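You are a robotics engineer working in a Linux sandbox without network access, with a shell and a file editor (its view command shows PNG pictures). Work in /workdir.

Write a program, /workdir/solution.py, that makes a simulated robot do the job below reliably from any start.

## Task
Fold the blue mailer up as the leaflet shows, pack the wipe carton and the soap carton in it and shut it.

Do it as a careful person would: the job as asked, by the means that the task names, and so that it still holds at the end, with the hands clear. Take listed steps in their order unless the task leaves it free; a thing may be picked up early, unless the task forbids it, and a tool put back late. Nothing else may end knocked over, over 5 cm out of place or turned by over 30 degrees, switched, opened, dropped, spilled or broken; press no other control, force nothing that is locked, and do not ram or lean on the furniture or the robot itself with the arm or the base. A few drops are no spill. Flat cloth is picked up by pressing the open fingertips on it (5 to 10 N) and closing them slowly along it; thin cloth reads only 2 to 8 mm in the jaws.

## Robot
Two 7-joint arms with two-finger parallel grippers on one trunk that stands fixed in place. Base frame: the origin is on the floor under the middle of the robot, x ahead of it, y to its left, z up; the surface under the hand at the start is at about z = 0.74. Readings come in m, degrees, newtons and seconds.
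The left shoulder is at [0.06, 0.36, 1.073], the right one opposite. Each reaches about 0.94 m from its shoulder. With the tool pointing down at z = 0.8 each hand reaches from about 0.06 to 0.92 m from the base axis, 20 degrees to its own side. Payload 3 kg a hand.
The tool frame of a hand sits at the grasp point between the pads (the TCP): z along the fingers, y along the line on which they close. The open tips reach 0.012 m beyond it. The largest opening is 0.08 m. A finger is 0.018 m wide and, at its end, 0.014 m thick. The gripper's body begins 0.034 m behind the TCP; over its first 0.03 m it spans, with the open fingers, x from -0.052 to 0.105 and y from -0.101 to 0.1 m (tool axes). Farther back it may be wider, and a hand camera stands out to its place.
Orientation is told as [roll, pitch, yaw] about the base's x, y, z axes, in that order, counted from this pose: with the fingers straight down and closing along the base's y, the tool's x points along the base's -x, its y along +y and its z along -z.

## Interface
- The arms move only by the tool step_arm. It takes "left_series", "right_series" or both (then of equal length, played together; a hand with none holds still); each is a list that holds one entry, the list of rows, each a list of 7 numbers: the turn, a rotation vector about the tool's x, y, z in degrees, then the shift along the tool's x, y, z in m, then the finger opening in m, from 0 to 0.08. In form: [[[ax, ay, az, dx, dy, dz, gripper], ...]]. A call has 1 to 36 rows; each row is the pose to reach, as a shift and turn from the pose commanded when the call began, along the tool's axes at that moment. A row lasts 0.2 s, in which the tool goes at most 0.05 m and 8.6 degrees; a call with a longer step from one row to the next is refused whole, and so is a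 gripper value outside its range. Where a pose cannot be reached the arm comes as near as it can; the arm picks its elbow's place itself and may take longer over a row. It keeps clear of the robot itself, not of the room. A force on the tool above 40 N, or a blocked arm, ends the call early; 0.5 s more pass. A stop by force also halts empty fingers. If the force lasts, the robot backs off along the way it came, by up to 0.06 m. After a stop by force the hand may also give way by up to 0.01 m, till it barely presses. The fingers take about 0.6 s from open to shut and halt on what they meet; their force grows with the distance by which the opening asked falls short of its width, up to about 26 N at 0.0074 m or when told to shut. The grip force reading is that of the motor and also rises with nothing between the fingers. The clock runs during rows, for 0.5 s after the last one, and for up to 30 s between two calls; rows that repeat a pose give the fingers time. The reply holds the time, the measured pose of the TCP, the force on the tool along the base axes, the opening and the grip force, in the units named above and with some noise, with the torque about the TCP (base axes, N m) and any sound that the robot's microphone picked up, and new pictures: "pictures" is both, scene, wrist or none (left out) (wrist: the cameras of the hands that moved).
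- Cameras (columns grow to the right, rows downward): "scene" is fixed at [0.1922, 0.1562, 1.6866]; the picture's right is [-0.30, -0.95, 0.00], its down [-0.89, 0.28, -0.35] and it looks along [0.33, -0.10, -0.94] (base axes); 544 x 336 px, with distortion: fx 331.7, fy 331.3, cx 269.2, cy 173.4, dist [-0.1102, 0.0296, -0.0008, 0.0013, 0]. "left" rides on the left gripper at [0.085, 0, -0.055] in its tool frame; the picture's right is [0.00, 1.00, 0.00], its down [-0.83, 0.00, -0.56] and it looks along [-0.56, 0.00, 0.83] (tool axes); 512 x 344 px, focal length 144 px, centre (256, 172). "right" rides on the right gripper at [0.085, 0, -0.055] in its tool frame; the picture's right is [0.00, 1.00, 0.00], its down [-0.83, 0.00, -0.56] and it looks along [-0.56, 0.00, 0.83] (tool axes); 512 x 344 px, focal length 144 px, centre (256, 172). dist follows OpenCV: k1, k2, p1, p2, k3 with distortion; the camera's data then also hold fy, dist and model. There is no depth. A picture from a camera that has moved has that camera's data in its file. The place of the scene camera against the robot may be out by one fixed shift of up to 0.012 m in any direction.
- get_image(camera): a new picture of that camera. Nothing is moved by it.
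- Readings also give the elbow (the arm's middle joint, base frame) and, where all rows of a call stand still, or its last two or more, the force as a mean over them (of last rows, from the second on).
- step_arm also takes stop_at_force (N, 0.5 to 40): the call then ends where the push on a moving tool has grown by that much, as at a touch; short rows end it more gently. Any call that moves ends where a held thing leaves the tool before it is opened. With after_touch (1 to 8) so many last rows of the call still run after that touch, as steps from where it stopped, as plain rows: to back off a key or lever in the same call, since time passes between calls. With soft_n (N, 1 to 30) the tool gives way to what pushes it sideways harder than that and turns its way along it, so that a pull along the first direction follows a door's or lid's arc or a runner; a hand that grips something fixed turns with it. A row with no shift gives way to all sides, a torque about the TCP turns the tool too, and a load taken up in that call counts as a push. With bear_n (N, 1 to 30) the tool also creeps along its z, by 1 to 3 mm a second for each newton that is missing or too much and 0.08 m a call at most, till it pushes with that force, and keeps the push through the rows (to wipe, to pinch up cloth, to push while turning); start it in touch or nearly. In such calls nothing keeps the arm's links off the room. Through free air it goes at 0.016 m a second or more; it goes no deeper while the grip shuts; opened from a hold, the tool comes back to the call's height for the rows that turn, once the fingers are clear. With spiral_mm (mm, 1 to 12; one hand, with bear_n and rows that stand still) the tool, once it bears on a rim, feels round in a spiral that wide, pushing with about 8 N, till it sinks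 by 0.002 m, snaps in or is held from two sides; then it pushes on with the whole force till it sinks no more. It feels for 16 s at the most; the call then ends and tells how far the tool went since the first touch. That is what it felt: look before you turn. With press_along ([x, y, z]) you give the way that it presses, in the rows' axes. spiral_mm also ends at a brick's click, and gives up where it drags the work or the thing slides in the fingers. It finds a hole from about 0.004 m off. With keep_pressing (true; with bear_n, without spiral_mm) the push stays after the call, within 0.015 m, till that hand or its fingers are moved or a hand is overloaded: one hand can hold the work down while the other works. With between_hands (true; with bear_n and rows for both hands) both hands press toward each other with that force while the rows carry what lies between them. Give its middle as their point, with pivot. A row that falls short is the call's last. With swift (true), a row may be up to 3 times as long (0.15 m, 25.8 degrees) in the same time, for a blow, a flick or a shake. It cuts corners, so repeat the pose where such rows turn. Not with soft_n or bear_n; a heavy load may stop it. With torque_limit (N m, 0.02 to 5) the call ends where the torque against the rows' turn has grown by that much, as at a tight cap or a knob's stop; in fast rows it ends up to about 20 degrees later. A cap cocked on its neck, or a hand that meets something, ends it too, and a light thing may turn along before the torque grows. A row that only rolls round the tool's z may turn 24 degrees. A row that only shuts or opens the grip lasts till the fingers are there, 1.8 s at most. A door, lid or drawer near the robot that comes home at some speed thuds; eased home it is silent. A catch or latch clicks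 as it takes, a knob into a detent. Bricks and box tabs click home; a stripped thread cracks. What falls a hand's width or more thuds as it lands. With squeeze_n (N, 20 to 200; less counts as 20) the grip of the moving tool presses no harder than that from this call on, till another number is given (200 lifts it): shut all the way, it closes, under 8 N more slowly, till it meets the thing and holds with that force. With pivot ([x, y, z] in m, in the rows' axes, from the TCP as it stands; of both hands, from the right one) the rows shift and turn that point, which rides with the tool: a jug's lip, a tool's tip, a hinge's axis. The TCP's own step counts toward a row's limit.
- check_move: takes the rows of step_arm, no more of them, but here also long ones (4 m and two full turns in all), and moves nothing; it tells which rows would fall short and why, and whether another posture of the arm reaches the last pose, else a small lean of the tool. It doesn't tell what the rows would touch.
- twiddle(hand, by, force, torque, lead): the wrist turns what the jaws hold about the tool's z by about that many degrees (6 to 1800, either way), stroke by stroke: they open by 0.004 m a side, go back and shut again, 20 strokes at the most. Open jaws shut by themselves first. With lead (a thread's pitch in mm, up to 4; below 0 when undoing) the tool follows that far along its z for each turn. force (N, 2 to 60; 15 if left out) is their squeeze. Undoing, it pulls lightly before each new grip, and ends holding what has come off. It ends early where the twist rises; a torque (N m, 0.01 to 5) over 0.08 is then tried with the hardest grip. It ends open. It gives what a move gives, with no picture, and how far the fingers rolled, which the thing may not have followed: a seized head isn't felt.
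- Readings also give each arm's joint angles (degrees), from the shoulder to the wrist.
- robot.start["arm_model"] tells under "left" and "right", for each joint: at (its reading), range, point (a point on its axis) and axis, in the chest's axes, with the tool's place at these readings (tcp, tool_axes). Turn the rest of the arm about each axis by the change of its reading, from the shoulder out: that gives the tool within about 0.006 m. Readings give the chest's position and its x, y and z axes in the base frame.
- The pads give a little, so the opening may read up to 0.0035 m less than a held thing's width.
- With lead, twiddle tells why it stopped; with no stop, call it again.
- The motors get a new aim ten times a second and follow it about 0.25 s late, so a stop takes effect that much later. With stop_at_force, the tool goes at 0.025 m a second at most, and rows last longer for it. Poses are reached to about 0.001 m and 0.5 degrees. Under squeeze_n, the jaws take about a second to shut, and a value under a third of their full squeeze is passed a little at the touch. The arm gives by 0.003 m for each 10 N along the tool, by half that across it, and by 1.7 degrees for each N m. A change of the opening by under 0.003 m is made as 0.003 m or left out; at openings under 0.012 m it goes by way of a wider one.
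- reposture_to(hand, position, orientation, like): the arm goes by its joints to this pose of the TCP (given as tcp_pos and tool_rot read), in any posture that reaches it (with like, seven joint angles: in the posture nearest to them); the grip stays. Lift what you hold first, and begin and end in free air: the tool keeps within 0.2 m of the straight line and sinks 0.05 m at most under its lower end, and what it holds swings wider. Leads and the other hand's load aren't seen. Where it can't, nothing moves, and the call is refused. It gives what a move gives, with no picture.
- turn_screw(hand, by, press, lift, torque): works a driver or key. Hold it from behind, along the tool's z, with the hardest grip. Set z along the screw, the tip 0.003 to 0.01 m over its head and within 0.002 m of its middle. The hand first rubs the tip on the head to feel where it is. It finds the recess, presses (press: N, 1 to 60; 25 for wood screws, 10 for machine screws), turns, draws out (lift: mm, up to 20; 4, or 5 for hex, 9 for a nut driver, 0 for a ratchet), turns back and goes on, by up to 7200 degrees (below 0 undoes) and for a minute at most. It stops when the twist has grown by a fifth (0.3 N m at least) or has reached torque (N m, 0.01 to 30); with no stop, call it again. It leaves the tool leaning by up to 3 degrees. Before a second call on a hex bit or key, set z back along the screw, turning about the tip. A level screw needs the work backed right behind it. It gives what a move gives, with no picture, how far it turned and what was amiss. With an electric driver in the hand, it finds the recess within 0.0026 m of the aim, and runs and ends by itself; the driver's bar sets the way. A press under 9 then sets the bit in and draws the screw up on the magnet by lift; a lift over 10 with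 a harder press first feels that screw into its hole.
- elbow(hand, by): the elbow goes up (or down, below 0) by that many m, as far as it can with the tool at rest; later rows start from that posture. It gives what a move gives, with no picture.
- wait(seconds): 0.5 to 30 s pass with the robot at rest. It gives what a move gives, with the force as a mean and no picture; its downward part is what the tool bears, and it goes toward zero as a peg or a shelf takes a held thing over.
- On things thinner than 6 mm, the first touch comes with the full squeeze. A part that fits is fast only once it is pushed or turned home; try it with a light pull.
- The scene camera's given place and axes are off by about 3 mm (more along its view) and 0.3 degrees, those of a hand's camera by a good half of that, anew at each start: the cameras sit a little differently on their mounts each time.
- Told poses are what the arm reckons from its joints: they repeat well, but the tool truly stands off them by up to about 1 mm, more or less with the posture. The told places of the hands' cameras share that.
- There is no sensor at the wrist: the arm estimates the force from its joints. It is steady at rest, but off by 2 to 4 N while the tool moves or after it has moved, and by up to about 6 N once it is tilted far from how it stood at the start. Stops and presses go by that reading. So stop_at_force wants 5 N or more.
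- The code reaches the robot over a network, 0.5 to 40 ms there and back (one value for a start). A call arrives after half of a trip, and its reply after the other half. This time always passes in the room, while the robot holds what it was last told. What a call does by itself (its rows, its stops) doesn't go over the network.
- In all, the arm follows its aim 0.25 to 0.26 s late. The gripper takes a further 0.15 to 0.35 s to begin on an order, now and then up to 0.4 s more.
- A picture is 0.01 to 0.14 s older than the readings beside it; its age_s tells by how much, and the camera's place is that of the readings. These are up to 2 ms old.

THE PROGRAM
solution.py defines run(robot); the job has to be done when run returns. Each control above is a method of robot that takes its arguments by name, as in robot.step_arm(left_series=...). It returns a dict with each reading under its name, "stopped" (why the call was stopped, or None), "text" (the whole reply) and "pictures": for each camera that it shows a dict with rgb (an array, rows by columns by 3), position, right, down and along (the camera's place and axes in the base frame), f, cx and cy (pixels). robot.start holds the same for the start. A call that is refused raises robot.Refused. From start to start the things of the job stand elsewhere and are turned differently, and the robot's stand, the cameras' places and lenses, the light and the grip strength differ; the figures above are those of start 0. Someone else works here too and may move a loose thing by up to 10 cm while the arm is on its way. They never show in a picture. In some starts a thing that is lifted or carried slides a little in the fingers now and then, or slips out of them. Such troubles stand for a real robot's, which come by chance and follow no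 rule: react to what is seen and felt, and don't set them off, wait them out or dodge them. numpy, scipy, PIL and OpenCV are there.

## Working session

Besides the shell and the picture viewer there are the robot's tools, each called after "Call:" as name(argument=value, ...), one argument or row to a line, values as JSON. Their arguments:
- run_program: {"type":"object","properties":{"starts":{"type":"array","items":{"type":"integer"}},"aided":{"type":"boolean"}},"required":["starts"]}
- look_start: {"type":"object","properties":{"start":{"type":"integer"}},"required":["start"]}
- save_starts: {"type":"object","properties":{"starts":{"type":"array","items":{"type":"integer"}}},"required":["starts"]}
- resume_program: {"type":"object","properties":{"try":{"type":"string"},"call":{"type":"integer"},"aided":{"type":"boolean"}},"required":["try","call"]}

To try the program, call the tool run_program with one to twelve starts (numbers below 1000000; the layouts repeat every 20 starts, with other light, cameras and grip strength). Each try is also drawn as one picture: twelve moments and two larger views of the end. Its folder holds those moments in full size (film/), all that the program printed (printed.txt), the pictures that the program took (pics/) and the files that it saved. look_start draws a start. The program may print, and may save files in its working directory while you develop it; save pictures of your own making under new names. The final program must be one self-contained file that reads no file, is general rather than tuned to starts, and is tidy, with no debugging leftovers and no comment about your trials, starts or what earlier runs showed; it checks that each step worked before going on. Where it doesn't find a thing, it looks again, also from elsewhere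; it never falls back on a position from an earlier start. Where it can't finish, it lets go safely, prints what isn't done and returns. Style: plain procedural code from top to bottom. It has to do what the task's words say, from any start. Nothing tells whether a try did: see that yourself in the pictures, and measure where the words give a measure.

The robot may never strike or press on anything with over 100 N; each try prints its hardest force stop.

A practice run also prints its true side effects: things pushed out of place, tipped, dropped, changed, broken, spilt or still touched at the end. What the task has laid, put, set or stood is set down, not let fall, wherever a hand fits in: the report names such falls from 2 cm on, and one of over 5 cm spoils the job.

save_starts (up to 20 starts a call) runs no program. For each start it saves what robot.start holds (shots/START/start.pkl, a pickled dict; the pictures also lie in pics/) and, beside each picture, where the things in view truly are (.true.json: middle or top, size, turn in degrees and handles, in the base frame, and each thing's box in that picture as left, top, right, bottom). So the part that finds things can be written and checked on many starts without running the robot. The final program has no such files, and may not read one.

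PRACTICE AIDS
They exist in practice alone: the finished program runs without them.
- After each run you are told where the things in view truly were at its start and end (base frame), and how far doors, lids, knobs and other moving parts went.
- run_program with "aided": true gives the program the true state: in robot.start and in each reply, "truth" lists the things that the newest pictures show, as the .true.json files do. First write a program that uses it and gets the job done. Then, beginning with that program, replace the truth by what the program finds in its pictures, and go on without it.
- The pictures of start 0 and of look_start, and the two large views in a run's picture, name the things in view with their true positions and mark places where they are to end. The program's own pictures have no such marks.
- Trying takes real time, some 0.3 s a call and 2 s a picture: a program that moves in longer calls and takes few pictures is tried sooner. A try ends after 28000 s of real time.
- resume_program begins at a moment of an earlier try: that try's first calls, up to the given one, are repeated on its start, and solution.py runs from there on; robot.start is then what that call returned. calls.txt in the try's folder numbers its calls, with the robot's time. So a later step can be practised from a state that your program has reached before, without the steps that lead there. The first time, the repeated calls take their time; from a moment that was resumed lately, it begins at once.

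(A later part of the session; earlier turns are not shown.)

```bash
cd /workdir && ./b.sh && wc -l prog.py solution.py && cat b.sh && cat dev.py && ls
```

```text
  1087 prog.py
  1146 solution.py
  2233 total
#!/bin/bash
# usage: b.sh [until] [run step]
cd /workdir && cat head.py card.py core.py vision.py steps.py main.py > prog.py && cat prog.py dev.py > solution.py
echo "UNTIL = ${1:-99}" >> solution.py
[ -n "$2" ] && python3 -c "
import pickle,glob,sys
d=glob.glob('runs/$2*')[0]; s=pickle.load(open(d+'/log.pkl','rb'))[1][$3]; print('RESUME =',s); print(d,'call',s['call'],file=sys.stderr)" >> solution.py
python3 -m py_compile solution.py


# ---------------- development aids
import pickle, sys, time
np.set_printoptions(precision=1, suppress=True, linewidth=200)
TR = {}; LOG = []; N = [0]; STATES = {}; RESUME = None; UNTIL = 99; FAKE = False
SHORT={'front':'fw','back':'bw','lid':'l','tuck':'tf'}
for m,n in (('+','l'),('-','r')):
    for a,b in (('front ear','fe'),('back ear','be'),('outer','ow'),('top','wt'),('inner','iw'),('wing','lw')): SHORT[a+m]=n+b
def note(r):
    for t in r.get('truth', []):
        n = t['name']
        if 'now' in t: TR[''.join(w[0] for w in n.split()[2:])] = t['now']
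        else: TR[n] = t
class Spy:
    def __init__(s, robot): s.r = robot; s.start = robot.start; s.Refused = robot.Refused
    def __getattr__(s, name):
        def call(**k):
            N[0] += 1
            r = getattr(s.r, name)(**k); note(r)
            f = sys._getframe(1); w = []
            while f and f.f_code.co_name != 'carry_out': w.append(f.f_code.co_name + ':%d' % f.f_lineno); f = f.f_back
            if name != 'get_image':
                LOG.append(dict(n=N[0], name=name, k=k, w=w, r={k: v for k, v in r.items() if k != 'pictures'}, c={h: S[h] for h in HANDS}, o=S['origin'], a=S['axes'], tr=dict(TR)))
                extra = [l for l in r['text'].splitlines() if not l.startswith(('t:', 'left_', 'right_', 'chest', 'left joints', 'right joints', 'pictures', 'stops so', 'truth'))]
                if extra and extra != ['heard: click, click']: print(' !%d' % N[0], ' '.join(extra).replace('(the readings are from after the stop)','').replace('the force on the tool passed its limit','F').replace('; the commanded pose is now the measured one','')[:130])
            return r
        return call
_look, _carry, _run, _find = look, carry_out, run, find_mailer
NOTES = []; _slid = slid_by
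def slid_by(name, hand):
    r = _slid(name, hand); print('slid', r, end=' '); return r
def look(hoped=None):
    _look(hoped); o = []
    if 'blue mailer' in TR:
        t = TR['blue mailer']; o += ['e', np.r_[S['origin'][:2], S['heading']] - [*(1000*np.array(t['centre'][:2])), t['yaw']+90]]
    NOTES.append(' '.join(map(str, ['  ', N[0], np.round(np.r_[S['origin'][:2], S['heading']]).astype(int), *o, *['%s %.0f/%.0f' % (SHORT[k], S['seen'][k], TR.get(SHORT[k], np.nan)) for k in hoped or {} if k in S['seen']], 'q%.2f' % fit_mailer(S['views'], S['seen'])[2], 'c%d' % len(S['cartons'])])))
def carry_out(what, *a):
    i = [s[0] for s in ALL].index(what)
    STATES[i] = dict(call=N[0], step=i, box=[*map(float, S['origin'][:2]), float(S['heading'])], angles=S['angles'], errors={k: v.tolist() for k, v in S['errors'].items()})
    if i >= UNTIL: raise SystemError
    NOTES.append('%d %s @%d t%.0f' % (i, what.replace(' the', ''), N[0], S['last']['t']))
    if FAKE and i in FAKE:
        d = np.random.default_rng(i + N[0]); b = d.uniform(0, 6.28); r = d.uniform(30, 100)
        set_box(*(S['origin'][:2] + r * np.array([np.cos(b), np.sin(b)])), S['heading'] + d.uniform(-12, 12)); print(i, '%.0f@%.0f' % (r, np.degrees(b)), end=' ')
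    _carry(what, *a)
def find_mailer():
    if not RESUME: return _find()
    N[0] = RESUME['call']; S['angles'] = RESUME['angles']; S['errors'] = {k: np.array(v) for k, v in RESUME['errors'].items()}; set_box(*RESUME['box'])
    look(); S['table views'] = S['views']
ALL = list(STEPS)
def run(robot):
    robot.start.setdefault('arm_model', {'left': {'at': [9.05, 0.97, 6.12, 127.7, -0.14, 51.32, 15.28], 'range': [[-164.0, 164.0], [-99.0, 99.0], [-164.0, 164.0], [6.0, 174.0], [-164.0, 164.0], [-33.0, 179.0], [-209.0, 119.0]], 'point': [[0.06, 0.36, 0.0], [0.06, 0.36, 0.0], [0.0653, 0.3592, 0.316], [0.1449, 0.3376, 0.3146], [0.484, 0.2453, 0.1391], [0.484, 0.2453, 0.1391], [0.5689, 0.2222, 0.0321]], 'axis': [[0.0, 0.0, -1.0], [0.1573, 0.9875, 0.0], [-0.0168, 0.0027, -0.9999], [0.2616, 0.9652, -0.0018], [-0.7533, 0.2054, 0.6247], [0.2631, 0.9648, 0.0001], [-0.0003, 0.0, 1.0]], 'slides': [False, False, False, False, False, False, False], 'tcp': [0.5689, 0.2222, -0.0679], 'tool_axes': [[-1.0, -0.0005, -0.0003], [-0.0005, 1.0, 0.0], [0.0003, 0.0, -1.0]]}, 'right': {'at': [5.62, -0.67, 4.88, 119.41, 0.06, 61.19, 10.48], 'range': [[-164.0, 164.0], [-99.0, 99.0], [-164.0, 164.0], [6.0, 174.0], [-164.0, 164.0], [-33.0, 179.0], [-209.0, 119.0]], 'point': [[0.06, -0.36, 0.0], [0.06, -0.36, 0.0], [0.0563, -0.3604, 0.316], [0.1374, -0.3453, 0.3169], [0.5075, -0.2768, 0.2046], [0.5075, -0.2768, 0.2046], [0.5941, -0.2608, 0.0977]], 'axis': [[0.0, 0.0, 1.0], [-0.098, 0.9952, 0.0], [-0.0116, -0.0011, 0.9999], [-0.1823, 0.9832, -0.001], [0.8621, 0.1594, -0.481], [-0.1818, 0.9833, -0.0001], [0.001, 0.0001, -1.0]], 'slides': [False, False, False, False, False, False, False], 'tcp': [0.5943, -0.2608, -0.0023], 'tool_axes': [[-1.0, 0.0001, -0.001], [0.0, 1.0, 0.0001], [0.001, 0.0001, -1.0]]}})
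    if RESUME: del STEPS[:RESUME['step']]
    note(robot.start)
    try: _run(Spy(robot)); l = TR.get('l'); S['robot'].wait(seconds=30); photo('scene'); print('lid', l, TR.get('l'))
    except SystemError: pass
    finally: pickle.dump((LOG, STATES), open('log.pkl', 'wb')); open('notes.txt', 'w').write('\n'.join(NOTES))
__pycache__
b.sh
card.py
chk.py
cmp.py
core.py
dev.py
e1.py
hand_meas.py
head.py
health.py
ikdata.pkl
ikfit.py
kin.py
layouts.pkl
lg.py
lib0.py
main.py
model.py
mont.py
o1.txt
o2.txt
old
opt2.py
opt3.py
opt_ear.py
ortho.py
pics
post.py
pr.sh
prog.py
runs
shots
sim.py
solution.py
start0
steps.py
sv.py
t1.py
t10.py
t11.py
t12.py
t13.py
t14.py
t15.py
t16.py
t17.py
t2.py
t3.py
t4.py
t5.py
t6.py
t7.py
t8.py
t9.py
tab.py
v
vision.py
vt.py
```

```bash
cd /workdir && cat head.py card.py core.py
```

```text
"""Fold the blue mailer, pack the wipe carton and the soap carton in it, and shut it.

Lengths are in mm and angles in degrees. The mailer's frame stands on the table under the middle of its base,
with u toward the lid and v to the left. Steps are written for the left hand; side -1 mirrors them.
Folded card springs back, so each crease is folded well past square and held there for a while.
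"""
import re
from itertools import product

import cv2
import numpy as np
from scipy.ndimage import binary_propagation, map_coordinates
from scipy.optimize import least_squares
from scipy.spatial.transform import Rotation as Rot

HANDS = ("left", "right")
CAMERAS = (*HANDS, "scene")
SHOULDERS = {"left": (60, 360, 1073), "right": (60, -360, 1073)}
CARTONS = {"wipe carton": (115, 54, 18), "soap carton": (85, 52, 18)}
DOWN = np.diag([-1.0, 1.0, -1.0])   # the tool's axes with the fingers straight down
TIP = 12.0                          # the fingertips reach this far beyond the TCP
MIDDLE = (445, 0, 0)                # x, y and heading at which both arms reach the mailer best
LEAD = 8.0                          # a carton is held with its middle this far ahead of the fingers
WOOD = (138, 115, 83)               # pictures are balanced so that the table has this colour
MARGIN = 2.0                        # edge points are taken this many pixels outside the card
S = {}                              # the robot, its last reply, the commanded poses and what is known of the things


class Trouble(Exception):
    """A step cannot go on as planned."""


def turn(axes, degrees):
    return Rot.from_euler(axes, degrees, degrees=True).as_matrix()


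def expect(condition, complaint):
    if not condition:
        raise Trouble(complaint)


# ---------------------------------------------------------------- the mailer

# The blank, lying flat: parent, a point of the crease, the way from it into the panel, outline.
PANELS = {
    "base": (None, (0, 0), (1, 0), [(-64, -103), (64, -103), (64, 103), (-64, 103)]),
    "front": ("base", (-64, 0), (-1, 0), [(-126.8, -100), (-64, -100), (-64, 100), (-126.8, 100)]),
    "back": ("base", (64, 0), (1, 0), [(64, -100), (127, -100), (127, 100), (64, 100)]),
    "lid": ("back", (127, 0), (1, 0), [(127, -93), (251.5, -93), (251.5, 93), (127, 93)]),
    "tuck": ("lid", (251.5, 0), (1, 0), [(251.5, -88), (295, -88), (309, -74), (309, 74), (295, 88), (251.5, 88)]),
}
EAR = [(67, 100), (67, 157), (70, 160), (109, 160), (122.8, 135), (125.2, 100)]
for sign, mark in ((1, "+"), (-1, "-")):
    for name, parent, crease, outline in (
            ("front ear", "front", 100, [(-u, v) for u, v in EAR]),
            ("back ear", "back", 100, EAR),
            ("outer", "base", 103, [(-65, 103), (65, 103), (65, 166.3), (-65, 166.3)]),
            ("top", "outer" + mark, 166.3, [(-61, 166.3), (61, 166.3), (61, 173.1), (-61, 173.1)]),
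            ("inner", "top" + mark, 173.1, [(-61.4, 173.1), (61.4, 173.1), (58.3, 235.3), (-58.3, 235.3)]),
            ("wing", "lid", 92, [(128, 92), (139, 116), (159.5, 134), (182.4, 146.2), (226, 146.2), (246.5, 92)])):
        PANELS[name + mark] = (parent, (0, sign * crease), (0, sign), [(u, sign * v) for u, v in outline])


def panel_frames(angles):
    """For each panel, the turn and shift that take its points from the flat blank to the folded one."""
    frames = {"base": (np.eye(3), np.array([0, 0, 1.5]))}
    for name, (parent, crease, way, _) in list(PANELS.items())[1:]:
        fold = Rot.from_rotvec(np.array([way[1], -way[0], 0]) * np.radians(angles.get(name, 0))).as_matrix()
        axes, shift = frames[parent]
        crease = np.array([*crease, 0.0])
        frames[name] = (axes @ fold, shift + axes @ (crease - fold @ crease))
    return frames


def set_box(x, y, heading):
    S["origin"], S["heading"], S["axes"] = np.array([x, y, S["table"]]), heading, turn("z", heading)


def in_box_frame(x, y):
    return (([x, y, 0] - S["origin"]) @ S["axes"])[:2]


# ---------------------------------------------------------------- moving

def hands_of(side):
    """The hand that works on this side of the mailer, and the one that holds the mailer meanwhile."""
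    return HANDS if side > 0 else HANDS[::-1]


def measured(hand):
    """The TCP and the tool's axes as last read."""
    return 1000 * np.array(S["last"][hand + "_tcp_pos"]), turn("xyz", S["last"][hand + "_tool_rot"]) @ DOWN


def opening(hand):
    return 1000 * S["last"][hand + "_width"]


def pose(point, heading=0, lean=0, roll=0, gap=0, at=(0, 0, 0), side=1, step=40):
    """TCP, tool axes, opening and way per row that put the point `at` of the fingertips on `point` of the mailer's frame.

    At heading 0 the hand's camera is on the robot's side; lean tilts the hand toward its camera."""
    axes = S["axes"] @ turn("ZYX", [side * heading, -lean, side * roll]) @ DOWN
    place = S["origin"] + S["axes"] @ (np.array(point, float) * [1, side, 1])
    return place - axes @ [at[0], side * at[1], TIP - at[2]], axes, gap, step


def route(points, side, gap=0, step=8):
    """Poses from rows of u, v, z, heading, lean and roll."""
    return [pose(p[:3], *p[3:], gap=gap, side=side, step=step) for p in points]


def between(keys):
    """These rows of numbers, filled in so that none changes by more than 4 from one row to the next."""
    return [keys[0]] + [key for start, end in zip(keys, keys[1:])
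                        for key in np.linspace(start, end, int(np.abs(np.subtract(start, end)).max() / 4) + 2)[1:]]


def dwell(poses, seconds):
    return poses + poses[-1:] * int(5 * seconds)


def above(where, way=80):
    return where[0] + [0, 0, way], where[1], where[2], 40


def back_off(hand, way=80):
    """The pose reached by drawing the hand straight back from where it is."""
    place, axes, gap = S[hand]
    return place - way * axes[:, 2], axes, gap, 25


def pushing(hand, where, force):
    """The pose `where`, aimed so far beyond a touch that the arm's give makes this force (in the mailer's axes)."""
    outward = (where[0] - SHOULDERS[hand]) * [1, 1, 0]
    outward /= np.linalg.norm(outward)
    force = S["axes"] @ force
    give = force * [0.43, 0.43, 0.38] + 0.13 * (outward * force[2] + np.array([0, 0, outward @ force]))
    return (where[0] + give, *where[1:])


def attitude(hand, axes):
    """Heading, pitch and roll of a tool, with the heading inside the range of that hand's wrist."""
    angles = Rot.from_matrix(axes @ DOWN).as_euler("ZYX", degrees=True)
    middle = -85 if hand == "left" else 90
    angles[0] = (angles[0] - middle + 180) % 360 + middle - 180
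    return angles


def rows_through(hand, poses, start, most=8.3):
    place, angles = start[0], attitude(hand, start[1])
    rows = []
    for goal, axes, gap, step in poses:
        change = attitude(hand, axes) - angles
        samples = Rot.from_euler("ZYX", angles + np.linspace(0, 1, 21)[:, None] * change, degrees=True)
        swing = 20 * np.degrees((samples[:-1].inv() * samples[1:]).magnitude().max())
        count = int(np.ceil(max(1, np.linalg.norm(goal - place) / step - 1e-6, swing / most)))
        for part in np.arange(1, count + 1) / count:
            rows.append((place + (goal - place) * part, turn("ZYX", angles + change * part) @ DOWN, gap))
        place, angles = goal, angles + change
    return rows


def series(hand, rows):
    place, axes = S[hand][:2]
    return [[np.r_[Rot.from_matrix(axes.T @ a).as_rotvec(degrees=True), axes.T @ (p - place) / 1000, gap / 1000].tolist()
             for p, a, gap in rows]]


def move(paths, jolts=3, slack=20):
    """Take each hand through its poses. After a jolt go on gently; a lasting stop or a pose out of reach is trouble."""
    rows = {hand: rows_through(hand, paths.get(hand, []), S[hand]) or [S[hand]] for hand in HANDS}
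    count = max(map(len, rows.values()))
    rows = {hand: r + r[-1:] * (count - len(r)) for hand, r in rows.items()}
    for first in range(0, count, 36):
        reply = S["last"] = S["robot"].step_arm(**{hand + "_series": series(hand, rows[hand][first:first + 36]) for hand in paths})
        S["clicks"] += (reply.get("heard") or "").count("click")
        stop = re.search(r"row (\d+)", reply["stopped"] or "")
        reached = min(first + (int(stop[1]) if stop else 36), count) - 1
        for hand in HANDS:
            S[hand] = rows[hand][reached]
            if reply["stopped"] or hand + " hand out of reach" in reply["text"]:
                S[hand] = (*measured(hand), S[hand][2])
        if reply["stopped"]:
            expect(jolts and not re.search("blocked|other arm", reply["stopped"]), reply["stopped"])
            move({hand: [(*rows[hand][reached], 2)] + [(*row, 15) for row in rows[hand][reached:]] for hand in HANDS}, jolts - 1)
            return
        for hand in HANDS:
            expect(np.linalg.norm(S[hand][0] - rows[hand][reached][0]) < slack, f"the {hand} arm does not get there")


def parked(hand):
    """The pose beside the mailer from which a hand's camera sees it, kept clear of the shoulder."""
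    place, *rest = pose((-20, 250, 160), -90, gap=80, side=1 if hand == "left" else -1, step=45)
    place[0] = max(place[0], 400)
    return place, *rest


def park(height=0):
    move({hand: [above(parked(hand), height)] for hand in HANDS}, slack=np.inf)


def get_clear():
    """Let go of whatever the hands hold and take them up and away from the mailer."""
    move({hand: [(*measured(hand), min(opening(hand) + 20, 80), 2)] for hand in HANDS})
    for hand in HANDS:
        back = back_off(hand, 50)
        move({hand: [back, above(back, max(S["table"] + 290 - back[0][2], 0)), above(parked(hand), 120)]}, slack=np.inf)


# ---------------------------------------------------------------- postures of the arms

def arm(hand, joints):
    """For these joint angles: the TCP, the tool's axes, the Jacobian, and points in elbow, forearm and wrist."""
    model = S["robot"].start["arm_model"][hand]
    axes, shift = np.array(S["last"]["chest axes"]).T, np.array(S["last"]["chest position"])
    points, ways = [], []
    for point, way, change in zip(np.array(model["point"]), np.array(model["axis"]), np.radians(joints - model["at"])):
        points.append(axes @ point + shift)
        ways.append(axes @ way)
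        spin = cv2.Rodrigues(way * change)[0]
        axes, shift = axes @ spin, shift + axes @ (point - spin @ point)
    tcp = axes @ model["tcp"] + shift
    jacobian = np.hstack([np.cross(ways, tcp - points), ways]).T
    bulk = [points[3], (points[3] + points[5]) / 2, points[5], points[5] + ways[5] * (-0.08 if hand == "left" else 0.08), points[6]]
    return 1000 * tcp, axes @ np.array(model["tool_axes"]).T, jacobian, 1000 * np.array(bulk)


def follow(hand, joints, place, axes, rounds=2):
    """The joint angles that the arm takes on as its tool goes to a pose nearby."""
    for _ in range(rounds):
        tcp, tool, jacobian, _ = arm(hand, joints)
        error = np.r_[(place - tcp) / 1000, cv2.Rodrigues(axes @ tool.T)[0].ravel()]
        change = np.degrees(jacobian.T @ np.linalg.solve(jacobian @ jacobian.T + 1e-5 * np.eye(6), error))
        joints = joints + change / max(1, np.abs(change).max() / 30)
    return joints


def rehearse(hand, joints, poses, others):
    """How much room an arm keeps, on its way through these poses, from its limits, its shoulder, the lid and the other arm."""
    low, high = np.array(S["robot"].start["arm_model"][hand]["range"]).T
    rooms, trail = [], []
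    lid_axes, lid_shift = panel_frames(S["angles"])["lid"]
    for place, axes, _ in rows_through(hand, [(*p[:3], 90) for p in poses], arm(hand, joints)[:2], 16):
        joints = follow(hand, joints, place, axes)
        bulk = arm(hand, joints)[3]
        lid = np.abs(((bulk[:4] - S["origin"]) @ S["axes"] - lid_shift) @ lid_axes - [200, 0, 10]) - [105, 125, 20]
        rooms.append(min(2 * np.min([joints - low, high - joints]), joints[3] - 30, joints[5] + 13,
                         (bulk[0, 1] if hand == "left" else -bulk[0, 1]) / 6, (bulk[0, 2] - 1050) / 3,
                         np.linalg.norm((bulk[2:4] - SHOULDERS[hand]) * [1, 1, 0.8], axis=1).min() / 2 - 100,
                         np.linalg.norm(np.maximum(lid, 0), axis=1).min() - 55,
                         np.linalg.norm(bulk[:4, None] - others, axis=2).min(initial=999) / 2 - 60))
        trail.append(bulk)
    return min(rooms) + 0.1 * np.mean(rooms), np.vstack(trail)


def choose_postures(paths):
    """The room that the parked arms can keep on these paths, and the joint angles that each has to take on first."""
    others, rooms, postures = np.zeros((0, 3)), [], {}
    for hand, poses in paths.items():
        rest = parked(hand)
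        high = above(rest, 150)
        room, trail = rehearse(hand, np.array(S["last"][hand + "_joint angles"]), poses + [rest], others)
        for swing in range(-45, 76, 15) if room < 22 else ():
            guess = np.array([-70 * np.sign(swing), abs(swing), 90 * np.sign(swing), 140, -swing, 50, swing - 75.0])
            joints = follow(hand, guess, *high[:2], 8)
            result = rehearse(hand, joints, [high, rest] + poses + [rest], others)
            if result[0] > room + 2:
                postures[hand], (room, trail) = joints, result
        rooms.append(room)
        others = trail
    return min(rooms), postures


def get_ready(paths):
    """Where the way through these poses needs it, swing an arm's elbow round, high above the table."""
    for hand, joints in choose_postures(paths)[1].items():
        high = above(parked(hand), 150)
        move({hand: [high]})
        S["last"] = S["robot"].reposture_to(hand=hand, position=(high[0] / 1000).tolist(), like=joints.tolist(),
                                            orientation=Rot.from_matrix(high[1] @ DOWN).as_euler("xyz", degrees=True).tolist())
        move({hand: [parked(hand)]})
```

```bash
cd /workdir && cat steps.py
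```

```text
# ---------------------------------------------------------------- handling card

def corner(across, along, height, gap):
    """A point on one of the four outer edges of the pair of fingers, `height` back from their tips."""
    return across * (8.8 + 0.05 * height), along * (gap / 2 + 14 + 0.34 * height), height


def sweep(plan, first, last, side=1, step=6):
    """Poses that keep a finger against the outside of a panel, from one stage of a plan to another.

    A row of the plan's keys holds the stage, the creases' angles, the touched point of the blank, its height on the
    finger, and the hand's heading, lean and roll. If the plan names no corner of the fingers, the nearest one touches."""
    keys = np.array(plan["keys"], float)
    poses = []
    for stage in np.linspace(first, last, int(abs(last - first) / 4) + 2):
        *angles, u, v, height, heading, lean, roll = [np.interp(stage, keys[:, 0], k) for k in keys.T[1:]]
        axes, shift = panel_frames(dict(zip(plan["creases"], angles)))[plan["creases"][-1]]
        if "corner" in plan:
            at, off = corner(*plan["corner"], height, plan["gap"]), 0
        else:
            at, off = (0, 0, 0), np.abs(axes[:, 2] @ turn("ZYX", [heading, -lean, roll])) @ corner(1, 1, 0, plan["gap"])
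        poses.append(pose(axes @ [u, v, -1.5 - off] + shift, heading, lean, roll, plan["gap"], at, side, step))
    return poses


def gripping(angles, point, way, gap, side, back=0, camera=-90):
    """The pose with this point of the tuck flap between the fingers, which point `way` on the flat blank."""
    axes, shift = panel_frames(angles)["tuck"]
    tool = axes @ turn("ZYZ", [way, 90, camera])
    heading, pitch, roll = Rot.from_matrix(tool @ DOWN).as_euler("ZYX", degrees=True)
    return pose(axes @ [*point, 0] + shift - back * tool[:, 2], heading, -pitch, roll, gap, side=side, step=22)


def feel_height(hand, touching):
    """Whether a surface is felt a little past a pose that should just touch it. If so, correct the height of the mailer's frame."""
    move({hand: [touching, (touching[0] - [0, 0, 2.2], *touching[1:3], 0.55)]})
    error = measured(hand)[0][2] - touching[0][2]
    expect(error < 2.6, "something is under the fingers")
    if error > -1.8:
        S["origin"] = S["origin"] + [0, 0, error]
    return error > -1.8


def pressing(side, spot, height=3.0, step=0.7):
    """The holding hand's pose with its fingertips on a spot (u, v, heading, lean, gap) of flat card."""
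    u, v, heading, lean, gap = spot
    return pose((u, v, height), heading, lean, 0, gap, (8.8, 0, 0), -side, step)


def press_down(side, spot, force):
    worker, holder = hands_of(side)
    move({holder: [pressing(side, spot, 100, 40)]})
    check_place(worker)
    move({holder: [pressing(side, spot, 16, 30), pressing(side, spot, 5, 3)]}, jolts=0)
    expect(feel_height(holder, pressing(side, spot)), "the card is not under the fingers")
    move({holder: [pushing(holder, pressing(side, spot), f) for f in ((0, 0, 0.6 * force[2]), force)]})
    check_place(worker)


def let_go(side, spot):
    worker, holder = hands_of(side)
    move({worker: [back_off(worker)], holder: [pressing(side, spot, step=2), pressing(side, spot, 110, 30)]})


def flap_paths(plan, spot, side, stage):
    """The ways of both hands while one raises a flap and the other presses on a spot."""
    poses, held = sweep(plan, plan["keys"][0][0], stage, side), pressing(side, spot)
    worker, holder = hands_of(side)
    return {worker: [*route(plan["way_in"], side), above(poses[0]), *poses[::3], above(poses[len(poses) // 2])],
            holder: [above(held), held, above(held)]}


def edge_push(plan, side):
    """The heading of a hand that stands square to a plan's edge, and the force with which it pushes on that edge."""
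    face = plan["corner"][0]
    heading = plan["keys"][0][-3] + face * np.degrees(2.6 / (plan["gap"] + 28))
    return heading, -face * plan["push"] * turn("z", side * heading)[:, 0]


def raise_flap(plan, side, stage):
    """Get a finger behind the edge of a flap that lies on the table, and raise the flap to a stage of its plan.

    One corner of the fingertips lifts the edge by friction while the other stays down; then that one takes over."""
    hand = hands_of(side)[0]
    first, *_, u, v, _, start, _, roll = plan["keys"][0]
    face, gap, span = plan["corner"][0], plan["gap"], plan["gap"] + 28
    square, force = edge_push(plan, side)
    across, along = turn("z", square).T[:2]

    def at(out, z, tilt=-1.0, step=1.0):
        point = np.array([u, v, z]) + span * along + face * out * across
        return pose(point, 2 * square - start, 2 * face, tilt, gap, corner(face, 1, 0, gap), side, step)

    move({hand: route(plan["way_in"], side, gap, 40) + [at(8, 90, step=40), at(8, 20, step=30), at(8, 2.5, step=4)]}, jolts=0)
    feel_height(hand, at(8, 0, step=0.6))   # there is nothing to feel where the edge overhangs the table
    move({hand: [at(8, 1), at(6, 0.4), at(2, 0.4)]})
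    inward = S["axes"] @ force / plan["push"]
    for out in np.arange(0.5, -9, -1.5):
        move({hand: [at(out, 0.4, step=0.75)]})
        lag = (S[hand][0] - measured(hand)[0]) @ inward
        if lag > 1.7:
            break
    expect(lag > 1.7, "the flap's edge is not where it was seen")
    S["origin"] = S["origin"] - (out + lag) * inward

    move({hand: [pushing(hand, at(0, 0.4, step=0.6), force)]})
    move({hand: [pushing(hand, at(0, 0.8 + span * np.sin(np.radians(roll)), roll, 0.8), force + [0, 0, 1.5])]})
    move({hand: [pushing(hand, sweep(plan, first, first, side, 0.5)[0], force)]})
    poses = sweep(plan, first, 40, side)
    fading = np.interp(np.linspace(0, 1, len(poses)), [0.4, 1], [1, 0.3])
    move({hand: [pushing(hand, p, force * f) for p, f in zip(poses, fading)] + sweep(plan, 40, stage, side)})


def slide_mailer(x, y, heading):
    """Take the mailer by its front wall and slide it to this place on the table."""
    side = 1 if S["heading"] + S["origin"][1] / 5 > 0 else -1
    (hand, idle), slant = hands_of(side), np.clip(90 - S["seen"]["front"], 0, 15)

    def at(z, gap, step):
        return pose((-64 - z * np.radians(slant), 35, z), -90, 0, -slant, gap, side=side, step=step)

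    here = (*S["origin"][:2], S["heading"])
    set_box(x, y, heading)
    there = at(35, 0, 10)
    set_box(*here)
    get_ready({hand: [at(110, 50, 40), at(35, 0, 20), there]})
    move({hand: [at(110, 50, 40)]})
    check_place(idle)
    move({hand: [at(35, 50, 20)], idle: [above(parked(idle), 110)]}, jolts=0)
    move({hand: [at(35, 0, 20)]})
    expect(1 < opening(hand) < 6, "the front wall is not between the fingers")
    set_box(x, y, heading)
    move({hand: [there], idle: [above(parked(idle), 110)]})
    move({hand: [at(35, 50, 20)]})
    move({hand: [at(110, 50, 30)]})
    look()


def centre_mailer():
    """Slide the mailer to where both arms reach it well, as far as the table and the cartons leave room."""
    here = np.r_[S["origin"][:2], S["heading"]]
    reach = 110 if "outer+" in S["angles"] else 240
    card = np.array(list(product((-66, 0, 66), np.linspace(-reach, reach, 17), [0])))
    fingers = np.array([*product((-40, 0, 40), (-reach - 18, reach + 18), [0]), (-90, -100, 0), (-90, 100, 0)])

    def placed(points, place):
        return points @ turn("z", place[2]).T + [*place[:2], S["table"]]

    def cost(place):
        on_way = np.vstack([placed(card, p) for p in np.linspace(here, place, 6)[1:]])
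        return (np.sum(((place - MIDDLE) / [25, 35, 5]) ** 2) + 6 * np.sum(~on_table(placed(fingers, place)))
                + max(15 - room_from_cartons(np.vstack([on_way, placed(fingers, place)])), 0))

    goal = min(np.array(list(product(range(395, 520, 10), range(-60, 91, 15), range(-12, 13, 4))), float), key=cost)
    if cost(here) > cost(goal) + 0.7:
        slide_mailer(*goal)


# ---------------------------------------------------------------- front and back wall

BACK_WALL = dict(creases=["back", "lid", "wing+"], corner=(1, -1), gap=0, push=6, way_in=[], keys=[
    (2, 1.8, 0, 0, 241.2, 107, 4.5, 15, 0, 15),
    (10, 7, 4, 0, 241.2, 107, 4.5, 10, -5, 6),
    (25, 20, 9, 0, 241.2, 107, 5, -15, 0, -8),
    (45, 40, 10, 3, 237, 119, 10, -60, 22, -10),
    (65, 60, 10, 4, 234, 127, 18, -80, 35, -5),
    (105, 100, 10, 4, 234, 127, 18, -80, 35, 0)])
FRONT_CREASE = dict(creases=["front"], corner=(1, -1), gap=30, keys=[
    (12, 12, -126.8, 29, 9, -180, 0, 0),
    (90, 90, -126.8, 29, 13, -180, 0, 0),
    (90.1, 90.1, -114, 29, 0, -180, 0, 0),
    (160, 160, -114, 29, 0, -180, 0, 0)])
BACK_CREASE = dict(creases=["back", "lid", "tuck"], corner=(1, -1), gap=30, keys=[
    (20, 20, 0, 0, 315, -29, 22, 0, 0, 0),
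    (45, 45, 0, 0, 309, -29, 22, 0, 0, 0),
    (82, 82, 9, 2, 309, -29, 22, 0, 0, 0),
    (82.1, 82.1, 9, 2, 287, -29, 0, 0, 0, 0),
    (150, 150, 11, 2, 287, -29, 0, 0, 5, 0)])


def raise_front_wall():
    """Lift the front wall off the table, at the end that lies farther from the table's edge.

    Either hand can do it with either face of its fingers; the way that leaves the arms most room comes first."""
    ways = []
    for face, side in product((1, -1), repeat=2):
        v = 50 * side * (1 if S["heading"] < 0 else -1)
        keys = [(angle, angle, -126.8, v + 29 * face, 5.5, -90 - face * (90 + skew), -face * lean, roll) for angle, skew, lean, roll in (
            (6, 2.6, 0, 6.4), (14, 2.6, 9, 3), (30, 1, 9, 0), (45, 0, 0, 0), (62, 0, 0, 0))]
        plan = dict(creases=["front"], corner=(face, -1), gap=30, push=9.5, way_in=[(-143, 50, 90, -90 - 90 * face)], keys=keys)
        ways.append((plan, (50, -v, -180, 21, 60), side))
    plan, spot, side = sorted(ways, key=lambda way: -choose_postures(flap_paths(*way, 58))[0])[S["failures"] // 2]
    get_ready(flap_paths(plan, spot, side, 58))
    press_down(side, spot, -0.5 * edge_push(plan, side)[1] - [0, 0, 23])
    raise_flap(plan, side, 58)
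    worker = hands_of(side)[0]
    move({worker: dwell(sweep(plan, 58, 58, side), 2.5) + [(S[worker][0] - S["axes"] @ [28, 0, 15], *S[worker][1:], 5)]})
    let_go(side, spot)


def crease(plan, name, side, most, way_in):
    """Fold a raised wall far over, so that it stays standing."""
    worker, holder = hands_of(side)
    spot, first = (0, 205, -90, 8, 75), max(S["seen"][name] - 9, plan["keys"][0][0])
    place, *rest = sweep(plan, first, first, side, 25)[0]
    start = (place + S["axes"][:, 0] * 6 * PANELS[name][2][0], *rest)
    way_in = way_in + [above(start, 70), start]
    get_ready({worker: way_in + sweep(plan, first, most, side)[::3], holder: [pressing(side, spot)]})
    press_down(side, spot, (0, 0, -21))
    move({worker: way_in + dwell(sweep(plan, first, most, side, 18), 5) + sweep(plan, most, 64, side, 18)})
    let_go(side, spot)


def crease_front_wall():
    crease(FRONT_CREASE, "front", 1 if S["heading"] > 0 else -1, 149, [])


def raise_back_wall():
    """Lift the back wall with the lid, by the edge of a wing that no carton lies against."""
    spot = (-35, 0, 0, 3, 75)

    def room(side):
        fingers = sweep(BACK_WALL, 2, 2, side)[0][0]
        return min(choose_postures(flap_paths(BACK_WALL, spot, side, 96))[0], 3 * (room_from_cartons(fingers[None]) - 36))

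    side = sorted((-1, 1), key=room, reverse=True)[S["failures"] // 3]
    get_ready(flap_paths(BACK_WALL, spot, side, 96))
    press_down(side, spot, -0.5 * edge_push(BACK_WALL, side)[1] - [0, 0, 23])
    raise_flap(BACK_WALL, side, 96)
    move({hands_of(side)[0]: dwell(sweep(BACK_WALL, 96, 96, side), 3.5) + sweep(BACK_WALL, 96, 45, side, 14)})
    let_go(side, spot)


def crease_back_wall():
    centre_mailer()
    side = 1 if S["origin"][1] + 4 * S["heading"] > 20 else -1
    crease(BACK_CREASE, "back", side, 138, route([(120, 200, 230, -30)], side, 30, 40))


# ---------------------------------------------------------------- ears and side walls

BACK_EAR = [(52, 215, 50, -88, 15, 0), (49, 141, 22, -83, 24, -4), (13, 142, 26, -75, 21, -6), (-2, 113, 29, -49, 12, -2),
            (-4, 76, 32, -24, 2, -2), (7, 46, 30, -8, 2, -2), (18, 19, 29, -11, 4, -5)]
FRONT_EAR = [(-95, 145, 80, -25, 5, 0), (-95, 141, 18, -25, 13, 0), (-64, 149, 18, -25, 16, -3), (-43, 146, 21, -25, 12, -10),
             (-20, 126, 27, -25, 5, -11), (-12, 103, 26, -22, 0, -6), (-24, 72, 22, -12, -9, -4)]
SIDE_WALL = dict(creases=["outer+", "top+", "inner+"], corner=(-1, -1), gap=0, push=6, way_in=[], keys=[
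    (3, 3, 0.3, 0.3, -14, 235, 4.5, -84.7, 0, 11),
    (12, 9, 3, 3, -14, 235, 4.5, -84.7, 12, 4),
    (25, 19, 6, 6, -14, 235, 5, -90, 18, 0),
    (45, 39, 6, 6, -14, 235, 8, -90, 15, 0),
    (60, 54, 6, 6, -14, 235, 18, -90, 10, 0)])
# Rows of the inner fingertip's v and z, the hand's roll and its opening.
ROLL_OVER = [(114, 105, 0, 0), (106, 99, -38, 80), (78, 90, -36, 80), (68, 78, -21, 66)]
ROLL_DOWN = [ROLL_OVER[-1], (66, 72, -20, 43), (63, 51, -8, 44), (62.5, 23, 0, 44), (82, 22, 0, 23), (77, 22, 0, 29)]


def fold_ears(side):
    """Fold the back ear and then the front ear of one side in."""
    centre_mailer()
    worker, holder = hands_of(side)
    spot = (0, 185 if side > 0 else 170, -90, 14, 75)
    back, front = route(BACK_EAR, side, 80), route(FRONT_EAR, side)
    get_ready({worker: back + front, holder: [pressing(side, spot)]})
    press_down(side, spot, (0, 0, -16))
    move({worker: route(BACK_EAR[:1], side, 80, 35) + dwell(back[1:], 4.5)})
    move({worker: route(BACK_EAR[5:3:-1] + [(-8, 90, 34, -20, 3, -2)], side, 80, 12) + route([(-20, 100, 90, -10, 3, -2)], side, 80, 25)
          + route(FRONT_EAR[:2], side, 0, 20)})
    move({worker: dwell(front[2:], 4.5) + route(FRONT_EAR[5:3:-1] + [(-20, 150, 30, 0, 0, -10)], side, step=12)})
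    let_go(side, spot)


def astride(side, v, z, roll=0, gap=44, step=8):
    """The pose of fingers that stand astride a side wall, with the tip of the inner one at v and z."""
    return pose((-6, v, z), 0, 2, roll, gap, (0, -gap / 2, 0), side, step)


def on_front(side, z=40, gap=0, step=20):
    """The holding hand's pose with the front wall between its fingers."""
    return pose((-64, 58, z), -90, 18, 0, gap, side=-side, step=step)


def roll_side_wall(side):
    """Raise a side flap, roll its inner wall down over the ears and press its tabs into their slots.

    The other hand holds the front wall, and then, while no side wall does so yet, it keeps the back wall upright."""
    worker, holder = hands_of(side)
    raised = S["seen"].get("outer+" if side > 0 else "outer-", 0)
    if raised < 12:
        centre_mailer()
    loose = raised < 78 and not {"outer+", "outer-"} & set(S["angles"])
    slant = S["seen"]["back"] + 0.7 * S["seen"]["lid"]

    def on_tuck(wall, gap, back=0, bend=0):
        return gripping(dict(back=wall, lid=bend, tuck=bend), (280, 60), 215, gap, -side, back)

    over = route([(0, 150, 103, -45, 3)], side) + [astride(side, *key) for key in between(ROLL_OVER)]
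    down = [astride(side, *key) for key in between(ROLL_DOWN)]
    get_ready({worker: (sweep(SIDE_WALL, 3, 60, side) + over + down)[::3], holder: [on_front(side)]})
    move({holder: [on_front(side, 100, 60, 40)]})
    check_place(worker)
    move({holder: [on_front(side, 40, 60)]}, jolts=0)
    move({holder: [on_front(side)]})
    expect(1 < opening(holder) < 6, "the front wall is not between the fingers")
    if raised < 12:
        move({holder: [pushing(holder, on_front(side, step=1), -0.5 * edge_push(SIDE_WALL, side)[1] - [0, 0, 10])]})
        raise_flap(SIDE_WALL, side, 60)
    elif raised < 78:
        over = route([(0, 265, 110, -90), (0, 265, raised + 15, -90)], side, 0, 30) + sweep(SIDE_WALL, raised, 60, side) + over
    else:
        over = [astride(side, 60, 120, 0, 66, 30)]
    move({worker: dwell(over, 1), holder: [on_front(side, step=1)]})
    if loose:
        move({holder: [on_front(side, 40, 60)]})
        move({holder: [on_front(side, 100, 60), on_tuck(slant, 80, 70), on_tuck(slant, 80)]})
        move({holder: [on_tuck(slant, 0)]})
        expect(1 < opening(holder) < 6, "the tuck flap is not between the fingers")
        move({holder: [on_tuck(90, 0, 0, 3)]})
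    move({worker: down})
    if not loose:
        move({holder: [on_front(side, 40, 7)]})
    lock_side_wall(side)
    move({holder: [on_tuck(90, 60, 0, 2) if loose else on_front(side, 40, 50)]})
    move({holder: [back_off(holder)]})


def lock_side_wall(side):
    """Squeeze the doubled wall shut and press it down with the palm till both tabs have clicked home.

    The hand rises as it squeezes, so that the tabs can ride over the floor."""
    hand = hands_of(side)[0]

    def at(z, width, gap, step=3):
        return (*astride(side, 104.5 - width, z, 0, width)[:2], gap, step)

    for _ in range(4):
        move({hand: dwell([at(22, 20, 0)], 0.6) + dwell([at(26, 11, 0, 1.5)], 0.6)})
        move({hand: [at(25, 10, 5.5)]})
        move({hand: dwell([at(12, 10, 5.5, 1)], 1)})
        move({hand: dwell([at(12, 12, 23)], 1.5) + [at(22, 24, 27)]})
        if S["clicks"] >= 2:
            break
    move({hand: dwell([at(24, 50, 60, 8)], 0.6) + [at(110, 50, 60, 20)]})


# ---------------------------------------------------------------- packing

LANE = 275   # this far from the mailer's middle a hand gets past the wing of the lid


def find_carton(name):
    """Where a carton lies. If the last look missed it, look from higher up and from above each side of the table."""
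    for side, place in product((1, -1), ((-20, 250, 290), (120, 300, 290), (-20, 380, 290))):
        if name not in S["cartons"]:
            hand = hands_of(side)[0]
            move({hand: [above(parked(hand), 130), pose(place, -45, gap=80, side=side)]})
            spot = spot_carton(name, [photo(hand), photo("scene")])
            move({hand: [above(parked(hand), 130), parked(hand)]})
            if spot is not None:
                S["cartons"][name] = spot
    expect(name in S["cartons"], f"the {name} cannot be found")
    return S["cartons"][name]


def over_carton(spot, side):
    """The u, v and heading, mirrored for that side, of a hand that takes a carton across its width."""
    u, v = in_box_frame(*spot[:2])
    return u, side * v, (side * (spot[2] - S["heading"]) + 150) % 180 - 150


def room_wanted(u, v, heading):
    """How far the mailer has to go aside for a hand to come down here."""
    hand = np.array([(0, y) for y in range(-90, 91, 30)] + [(-90, 0), (-45, 0), (35, 0)]) @ turn("z", heading)[:2, :2].T + [u, v]
    card = np.array([(64, y) for y in range(0, 151, 15)] + [(x, 105) for x in range(-66, 67, 22)])
    return next(way for way in range(0, 999, 10) if np.linalg.norm(hand[:, None] + [0, way] - card, axis=2).min() > 42)


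def lane_wanted(u, v, side):
    """How far the mailer has to go aside for a carton that lies here to be carried past the lid over bare table."""
    lane = np.array([(x, side * (LANE + 20), 0) for x in np.linspace(-28, max(u - 70, 0), 6)]) @ S["axes"].T + S["origin"]
    return next(way for way in range(0, 999, 10) if LANE - way < v + 10 or on_table(lane - side * way * S["axes"][:, 1]).all())


def pack(name, slot):
    """Lay a carton lengthwise in the mailer, `slot` to the left of its middle.

    A long carton nudges the foot of the lid on its way in, so that it ends at the back wall and leaves the tuck flap room."""
    spot = find_carton(name)
    side = 1 if in_box_frame(*spot[:2])[1] > 0 else -1
    (hand, idle), width, slid = hands_of(side), CARTONS[name][1], 0
    way = max(room_wanted(*over_carton(spot, side)), lane_wanted(*over_carton(spot, side)[:2], side))
    if way:
        slide_mailer(*(S["origin"] - side * (way + 15) * S["axes"][:, 1])[:2], S["heading"])

    def at(z, gap, step, least=0):
        u, v, heading = over_carton(spot, side)
        return pose((u, max(v, least), z), heading, gap=gap, at=(-LEAD, 0, 0), side=side, step=step)

    def in_slot(u, z, gap, step):
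        return pose((u - slid, side * slot, z), 0, 3, gap=gap, side=side, step=step)

    def carry(poses):
        move({hand: poses}, jolts=0)
        expect(abs(opening(hand) - width) < 6, f"the {name} is not in the hand")

    gate = pose((-28, LANE, 90), 0, 3, side=side, step=25)
    get_ready({hand: [at(130, 80, 40, LANE), at(6, 80, 20), gate, in_slot(0, 23, 0, 6)]})
    move({hand: [at(130, 80, 40, LANE)]})
    for height in (110, 60, 32, 32, 32):
        move({hand: [at(height, 80, 30)]})
        before, spot = spot, spot_carton(name, [photo(hand)])
        expect(spot is not None and not room_wanted(*over_carton(spot, side)), f"the {name} is no longer where it was")
        if height == 32 and np.linalg.norm((spot - before)[:2]) < 4:
            break
    move({hand: [at(28, 80, 20), at(6, 80, 6)]}, jolts=0)
    carry([at(6, 0, 20)])
    check_place(idle)
    try:
        carry([at(40, 0, 15), at(45, 0, 25, LANE), gate])
        check_place(idle)
        slid = slid_by(name, hand)
        expect(abs(slid) < 12, f"the {name} has slid in the hand")
        carry([in_slot(-16, 90, 0, 25), in_slot(-8, 82, 0, 6), in_slot(5, 82, 0, 3), in_slot(2.5, 82, 0, 3), in_slot(2.5, 23, 0, 6)])
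    except Trouble:
        if opening(hand) > 10:
            move({hand: [above(S[hand], S["table"] + 110 - S[hand][0][2]), gate, at(45, 0, 25, LANE), at(40, 0, 25), at(8, 0, 8)]})
        raise
    move({hand: [in_slot(2.5, 23, width + 9, 6)]})
    move({hand: [in_slot(-5, 100, width + 9, 25), pose((-25, 120, 140), 0, 3, gap=width + 9, side=side, step=25)]})


# ---------------------------------------------------------------- the lid

TUCK = dict(creases=["back", "tuck"], gap=0, keys=[
    (20, 89, 20, 300, 64, 0, -5, -10, -60),
    (60, 89, 60, 296, 64, 0, 5, -15, -60),
    (100, 89, 100, 300, 64, 0, 20, -15, -62),
    (135, 89, 135, 293, 68, 0, 29, -17, -66),
    (165, 89, 165, 294, 70, 0, 35, -17, -70)])
WING = dict(creases=["back", "wing+"], gap=0, keys=[
    (-25, 89, -25, 178, 130, 0, -112, 72, 0),
    (30, 89, 30, 178, 133, 0, -100, 72, 0),
    (80, 89, 80, 178, 130, 0, -90, 74, 0),
    (100, 89, 100, 178, 148, 0, -90, 76, 0),
    (160, 89, 160, 178, 138, 0, -95, 80, 0)])
# Rows of the lid's angle, the hand's roll and its opening.
LID = [(0, 0, 80), (15, 12, 80), (30, 20, 80), (56, 8, 80), (57, 8, 47), (67, 20, 49), (79, 6, 66), (83, 0, 80), (89, 0, 80)]


def bearing(side, v, z=63.8, step=1):
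    """The holding hand's pose with its open fingertips on top of the front wall."""
    return pose((-65, v, z), 0, 15, 0, 80, side=-side, step=step)


def bear_on_front(side, v):
    holder = hands_of(side)[1]
    check_place(holder)
    move({holder: route([(-90, 200, 130, -60, 5)], -side, 80, 40) + [bearing(side, v, 110, 40), bearing(side, v, 75, 15)]}, jolts=0)
    move({holder: [bearing(side, v, 68, 7), pushing(holder, bearing(side, v), (0, 0, -19))]})
    expect(measured(holder)[0][2] - S[holder][0][2] > 3, "the front wall is not under the fingers")


def leave_front(side, v):
    move({hands_of(side)[1]: [bearing(side, v, step=2), bearing(side, v, 110, 20)] + route([(-90, 200, 130, -60, 5)], -side, 80, 40)})


def bend_tuck():
    """Turn the tuck flap forward between the fingers, then push it on down."""
    def at(angle, gap, back=0):
        return gripping(dict(back=89, tuck=angle), (290, 64), 245, gap, 1, back, 90)

    if S["seen"]["tuck"] < 30:
        centre_mailer()
    way_in = route([(-60, 240, 240, -20, 0, -20), (20, 200, 290, 20, -35, -50)], 1, 60, 40)
    get_ready({"left": way_in + [at(0, 60, 60), at(0, 0), at(45, 0), at(85, 0)] + sweep(TUCK, 20, 157)[::3], "right": [bearing(1, 35)]})
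    move({"left": way_in + [at(0, 60, 60)]})
    bear_on_front(1, 35)
    if S["seen"]["tuck"] < 30:
        move({"left": [at(0, 60)]})
        move({"left": [at(0, 0)]})
        move({"left": dwell([at(angle, 0) for angle in range(5, 90, 5)], 1)})
        move({"left": [at(75, 40)]})
        move({"left": [at(60, 40, 55)]})
    move({"left": [above(at(45, 0, 55), 30)] + sweep(TUCK, 20, 24, 1, 25)})
    move({"left": dwell(sweep(TUCK, 24, 157), 5) + sweep(TUCK, 157, 70, 1, 12)})
    move({"left": [back_off("left", 110), way_in[0]]})
    leave_front(1, 35)


def bend_wing(side):
    worker, holder = hands_of(side)
    way_in = route([(40, 240, 150, -100, 45), (110, 185, 125, -112, 72)], side, 0, 35)
    get_ready({worker: way_in + sweep(WING, -25, 157, side)[::3], holder: [bearing(side, 20)]})
    move({worker: way_in})
    bear_on_front(side, 20)
    move({worker: dwell(sweep(WING, -25, 157, side, 12), 5) + sweep(WING, 157, 100, side, 12)})
    move({worker: [back_off(worker, 110)]})
    leave_front(side, 20)


def shut_lid():
    """With the fingers astride the lid's end, bring it down, squeeze the tuck flap in past the front wall and press it home."""
    def at(angle, roll, gap, step=8):
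        axes, shift = panel_frames(dict(back=90.5, lid=angle))["lid"]
        return pose(axes @ [205, 10, -1.5] + shift, -90, 0, roll, gap, (0, gap / 2, 0), 1, step)

    first = np.clip(S["seen"]["lid"], 0, 54) if S["seen"]["lid"] > 15 else 0
    keys = [(first, min(first, 15), 80)] + [key for key in LID if key[0] >= first]
    place, *rest = at(*keys[0], 15)
    start = (place + S["axes"] @ [7, 0, 9], *rest)
    way_in = route([(10, 150, 230, -90)], 1, 80, 40) + [above(start, 78), start]
    get_ready({"left": way_in + [at(*key) for key in keys]})
    move({"left": way_in[:-1]})
    check_place("right")
    move({"left": [way_in[-1], at(*keys[0], 2)]})
    for pair in zip(keys, keys[1:]):
        move({"left": [at(*key) for key in between(pair)]})
    move({"left": dwell([at(94, 0, 80, 1)], 4) + [above(at(89, 0, 80), 100)]})
```

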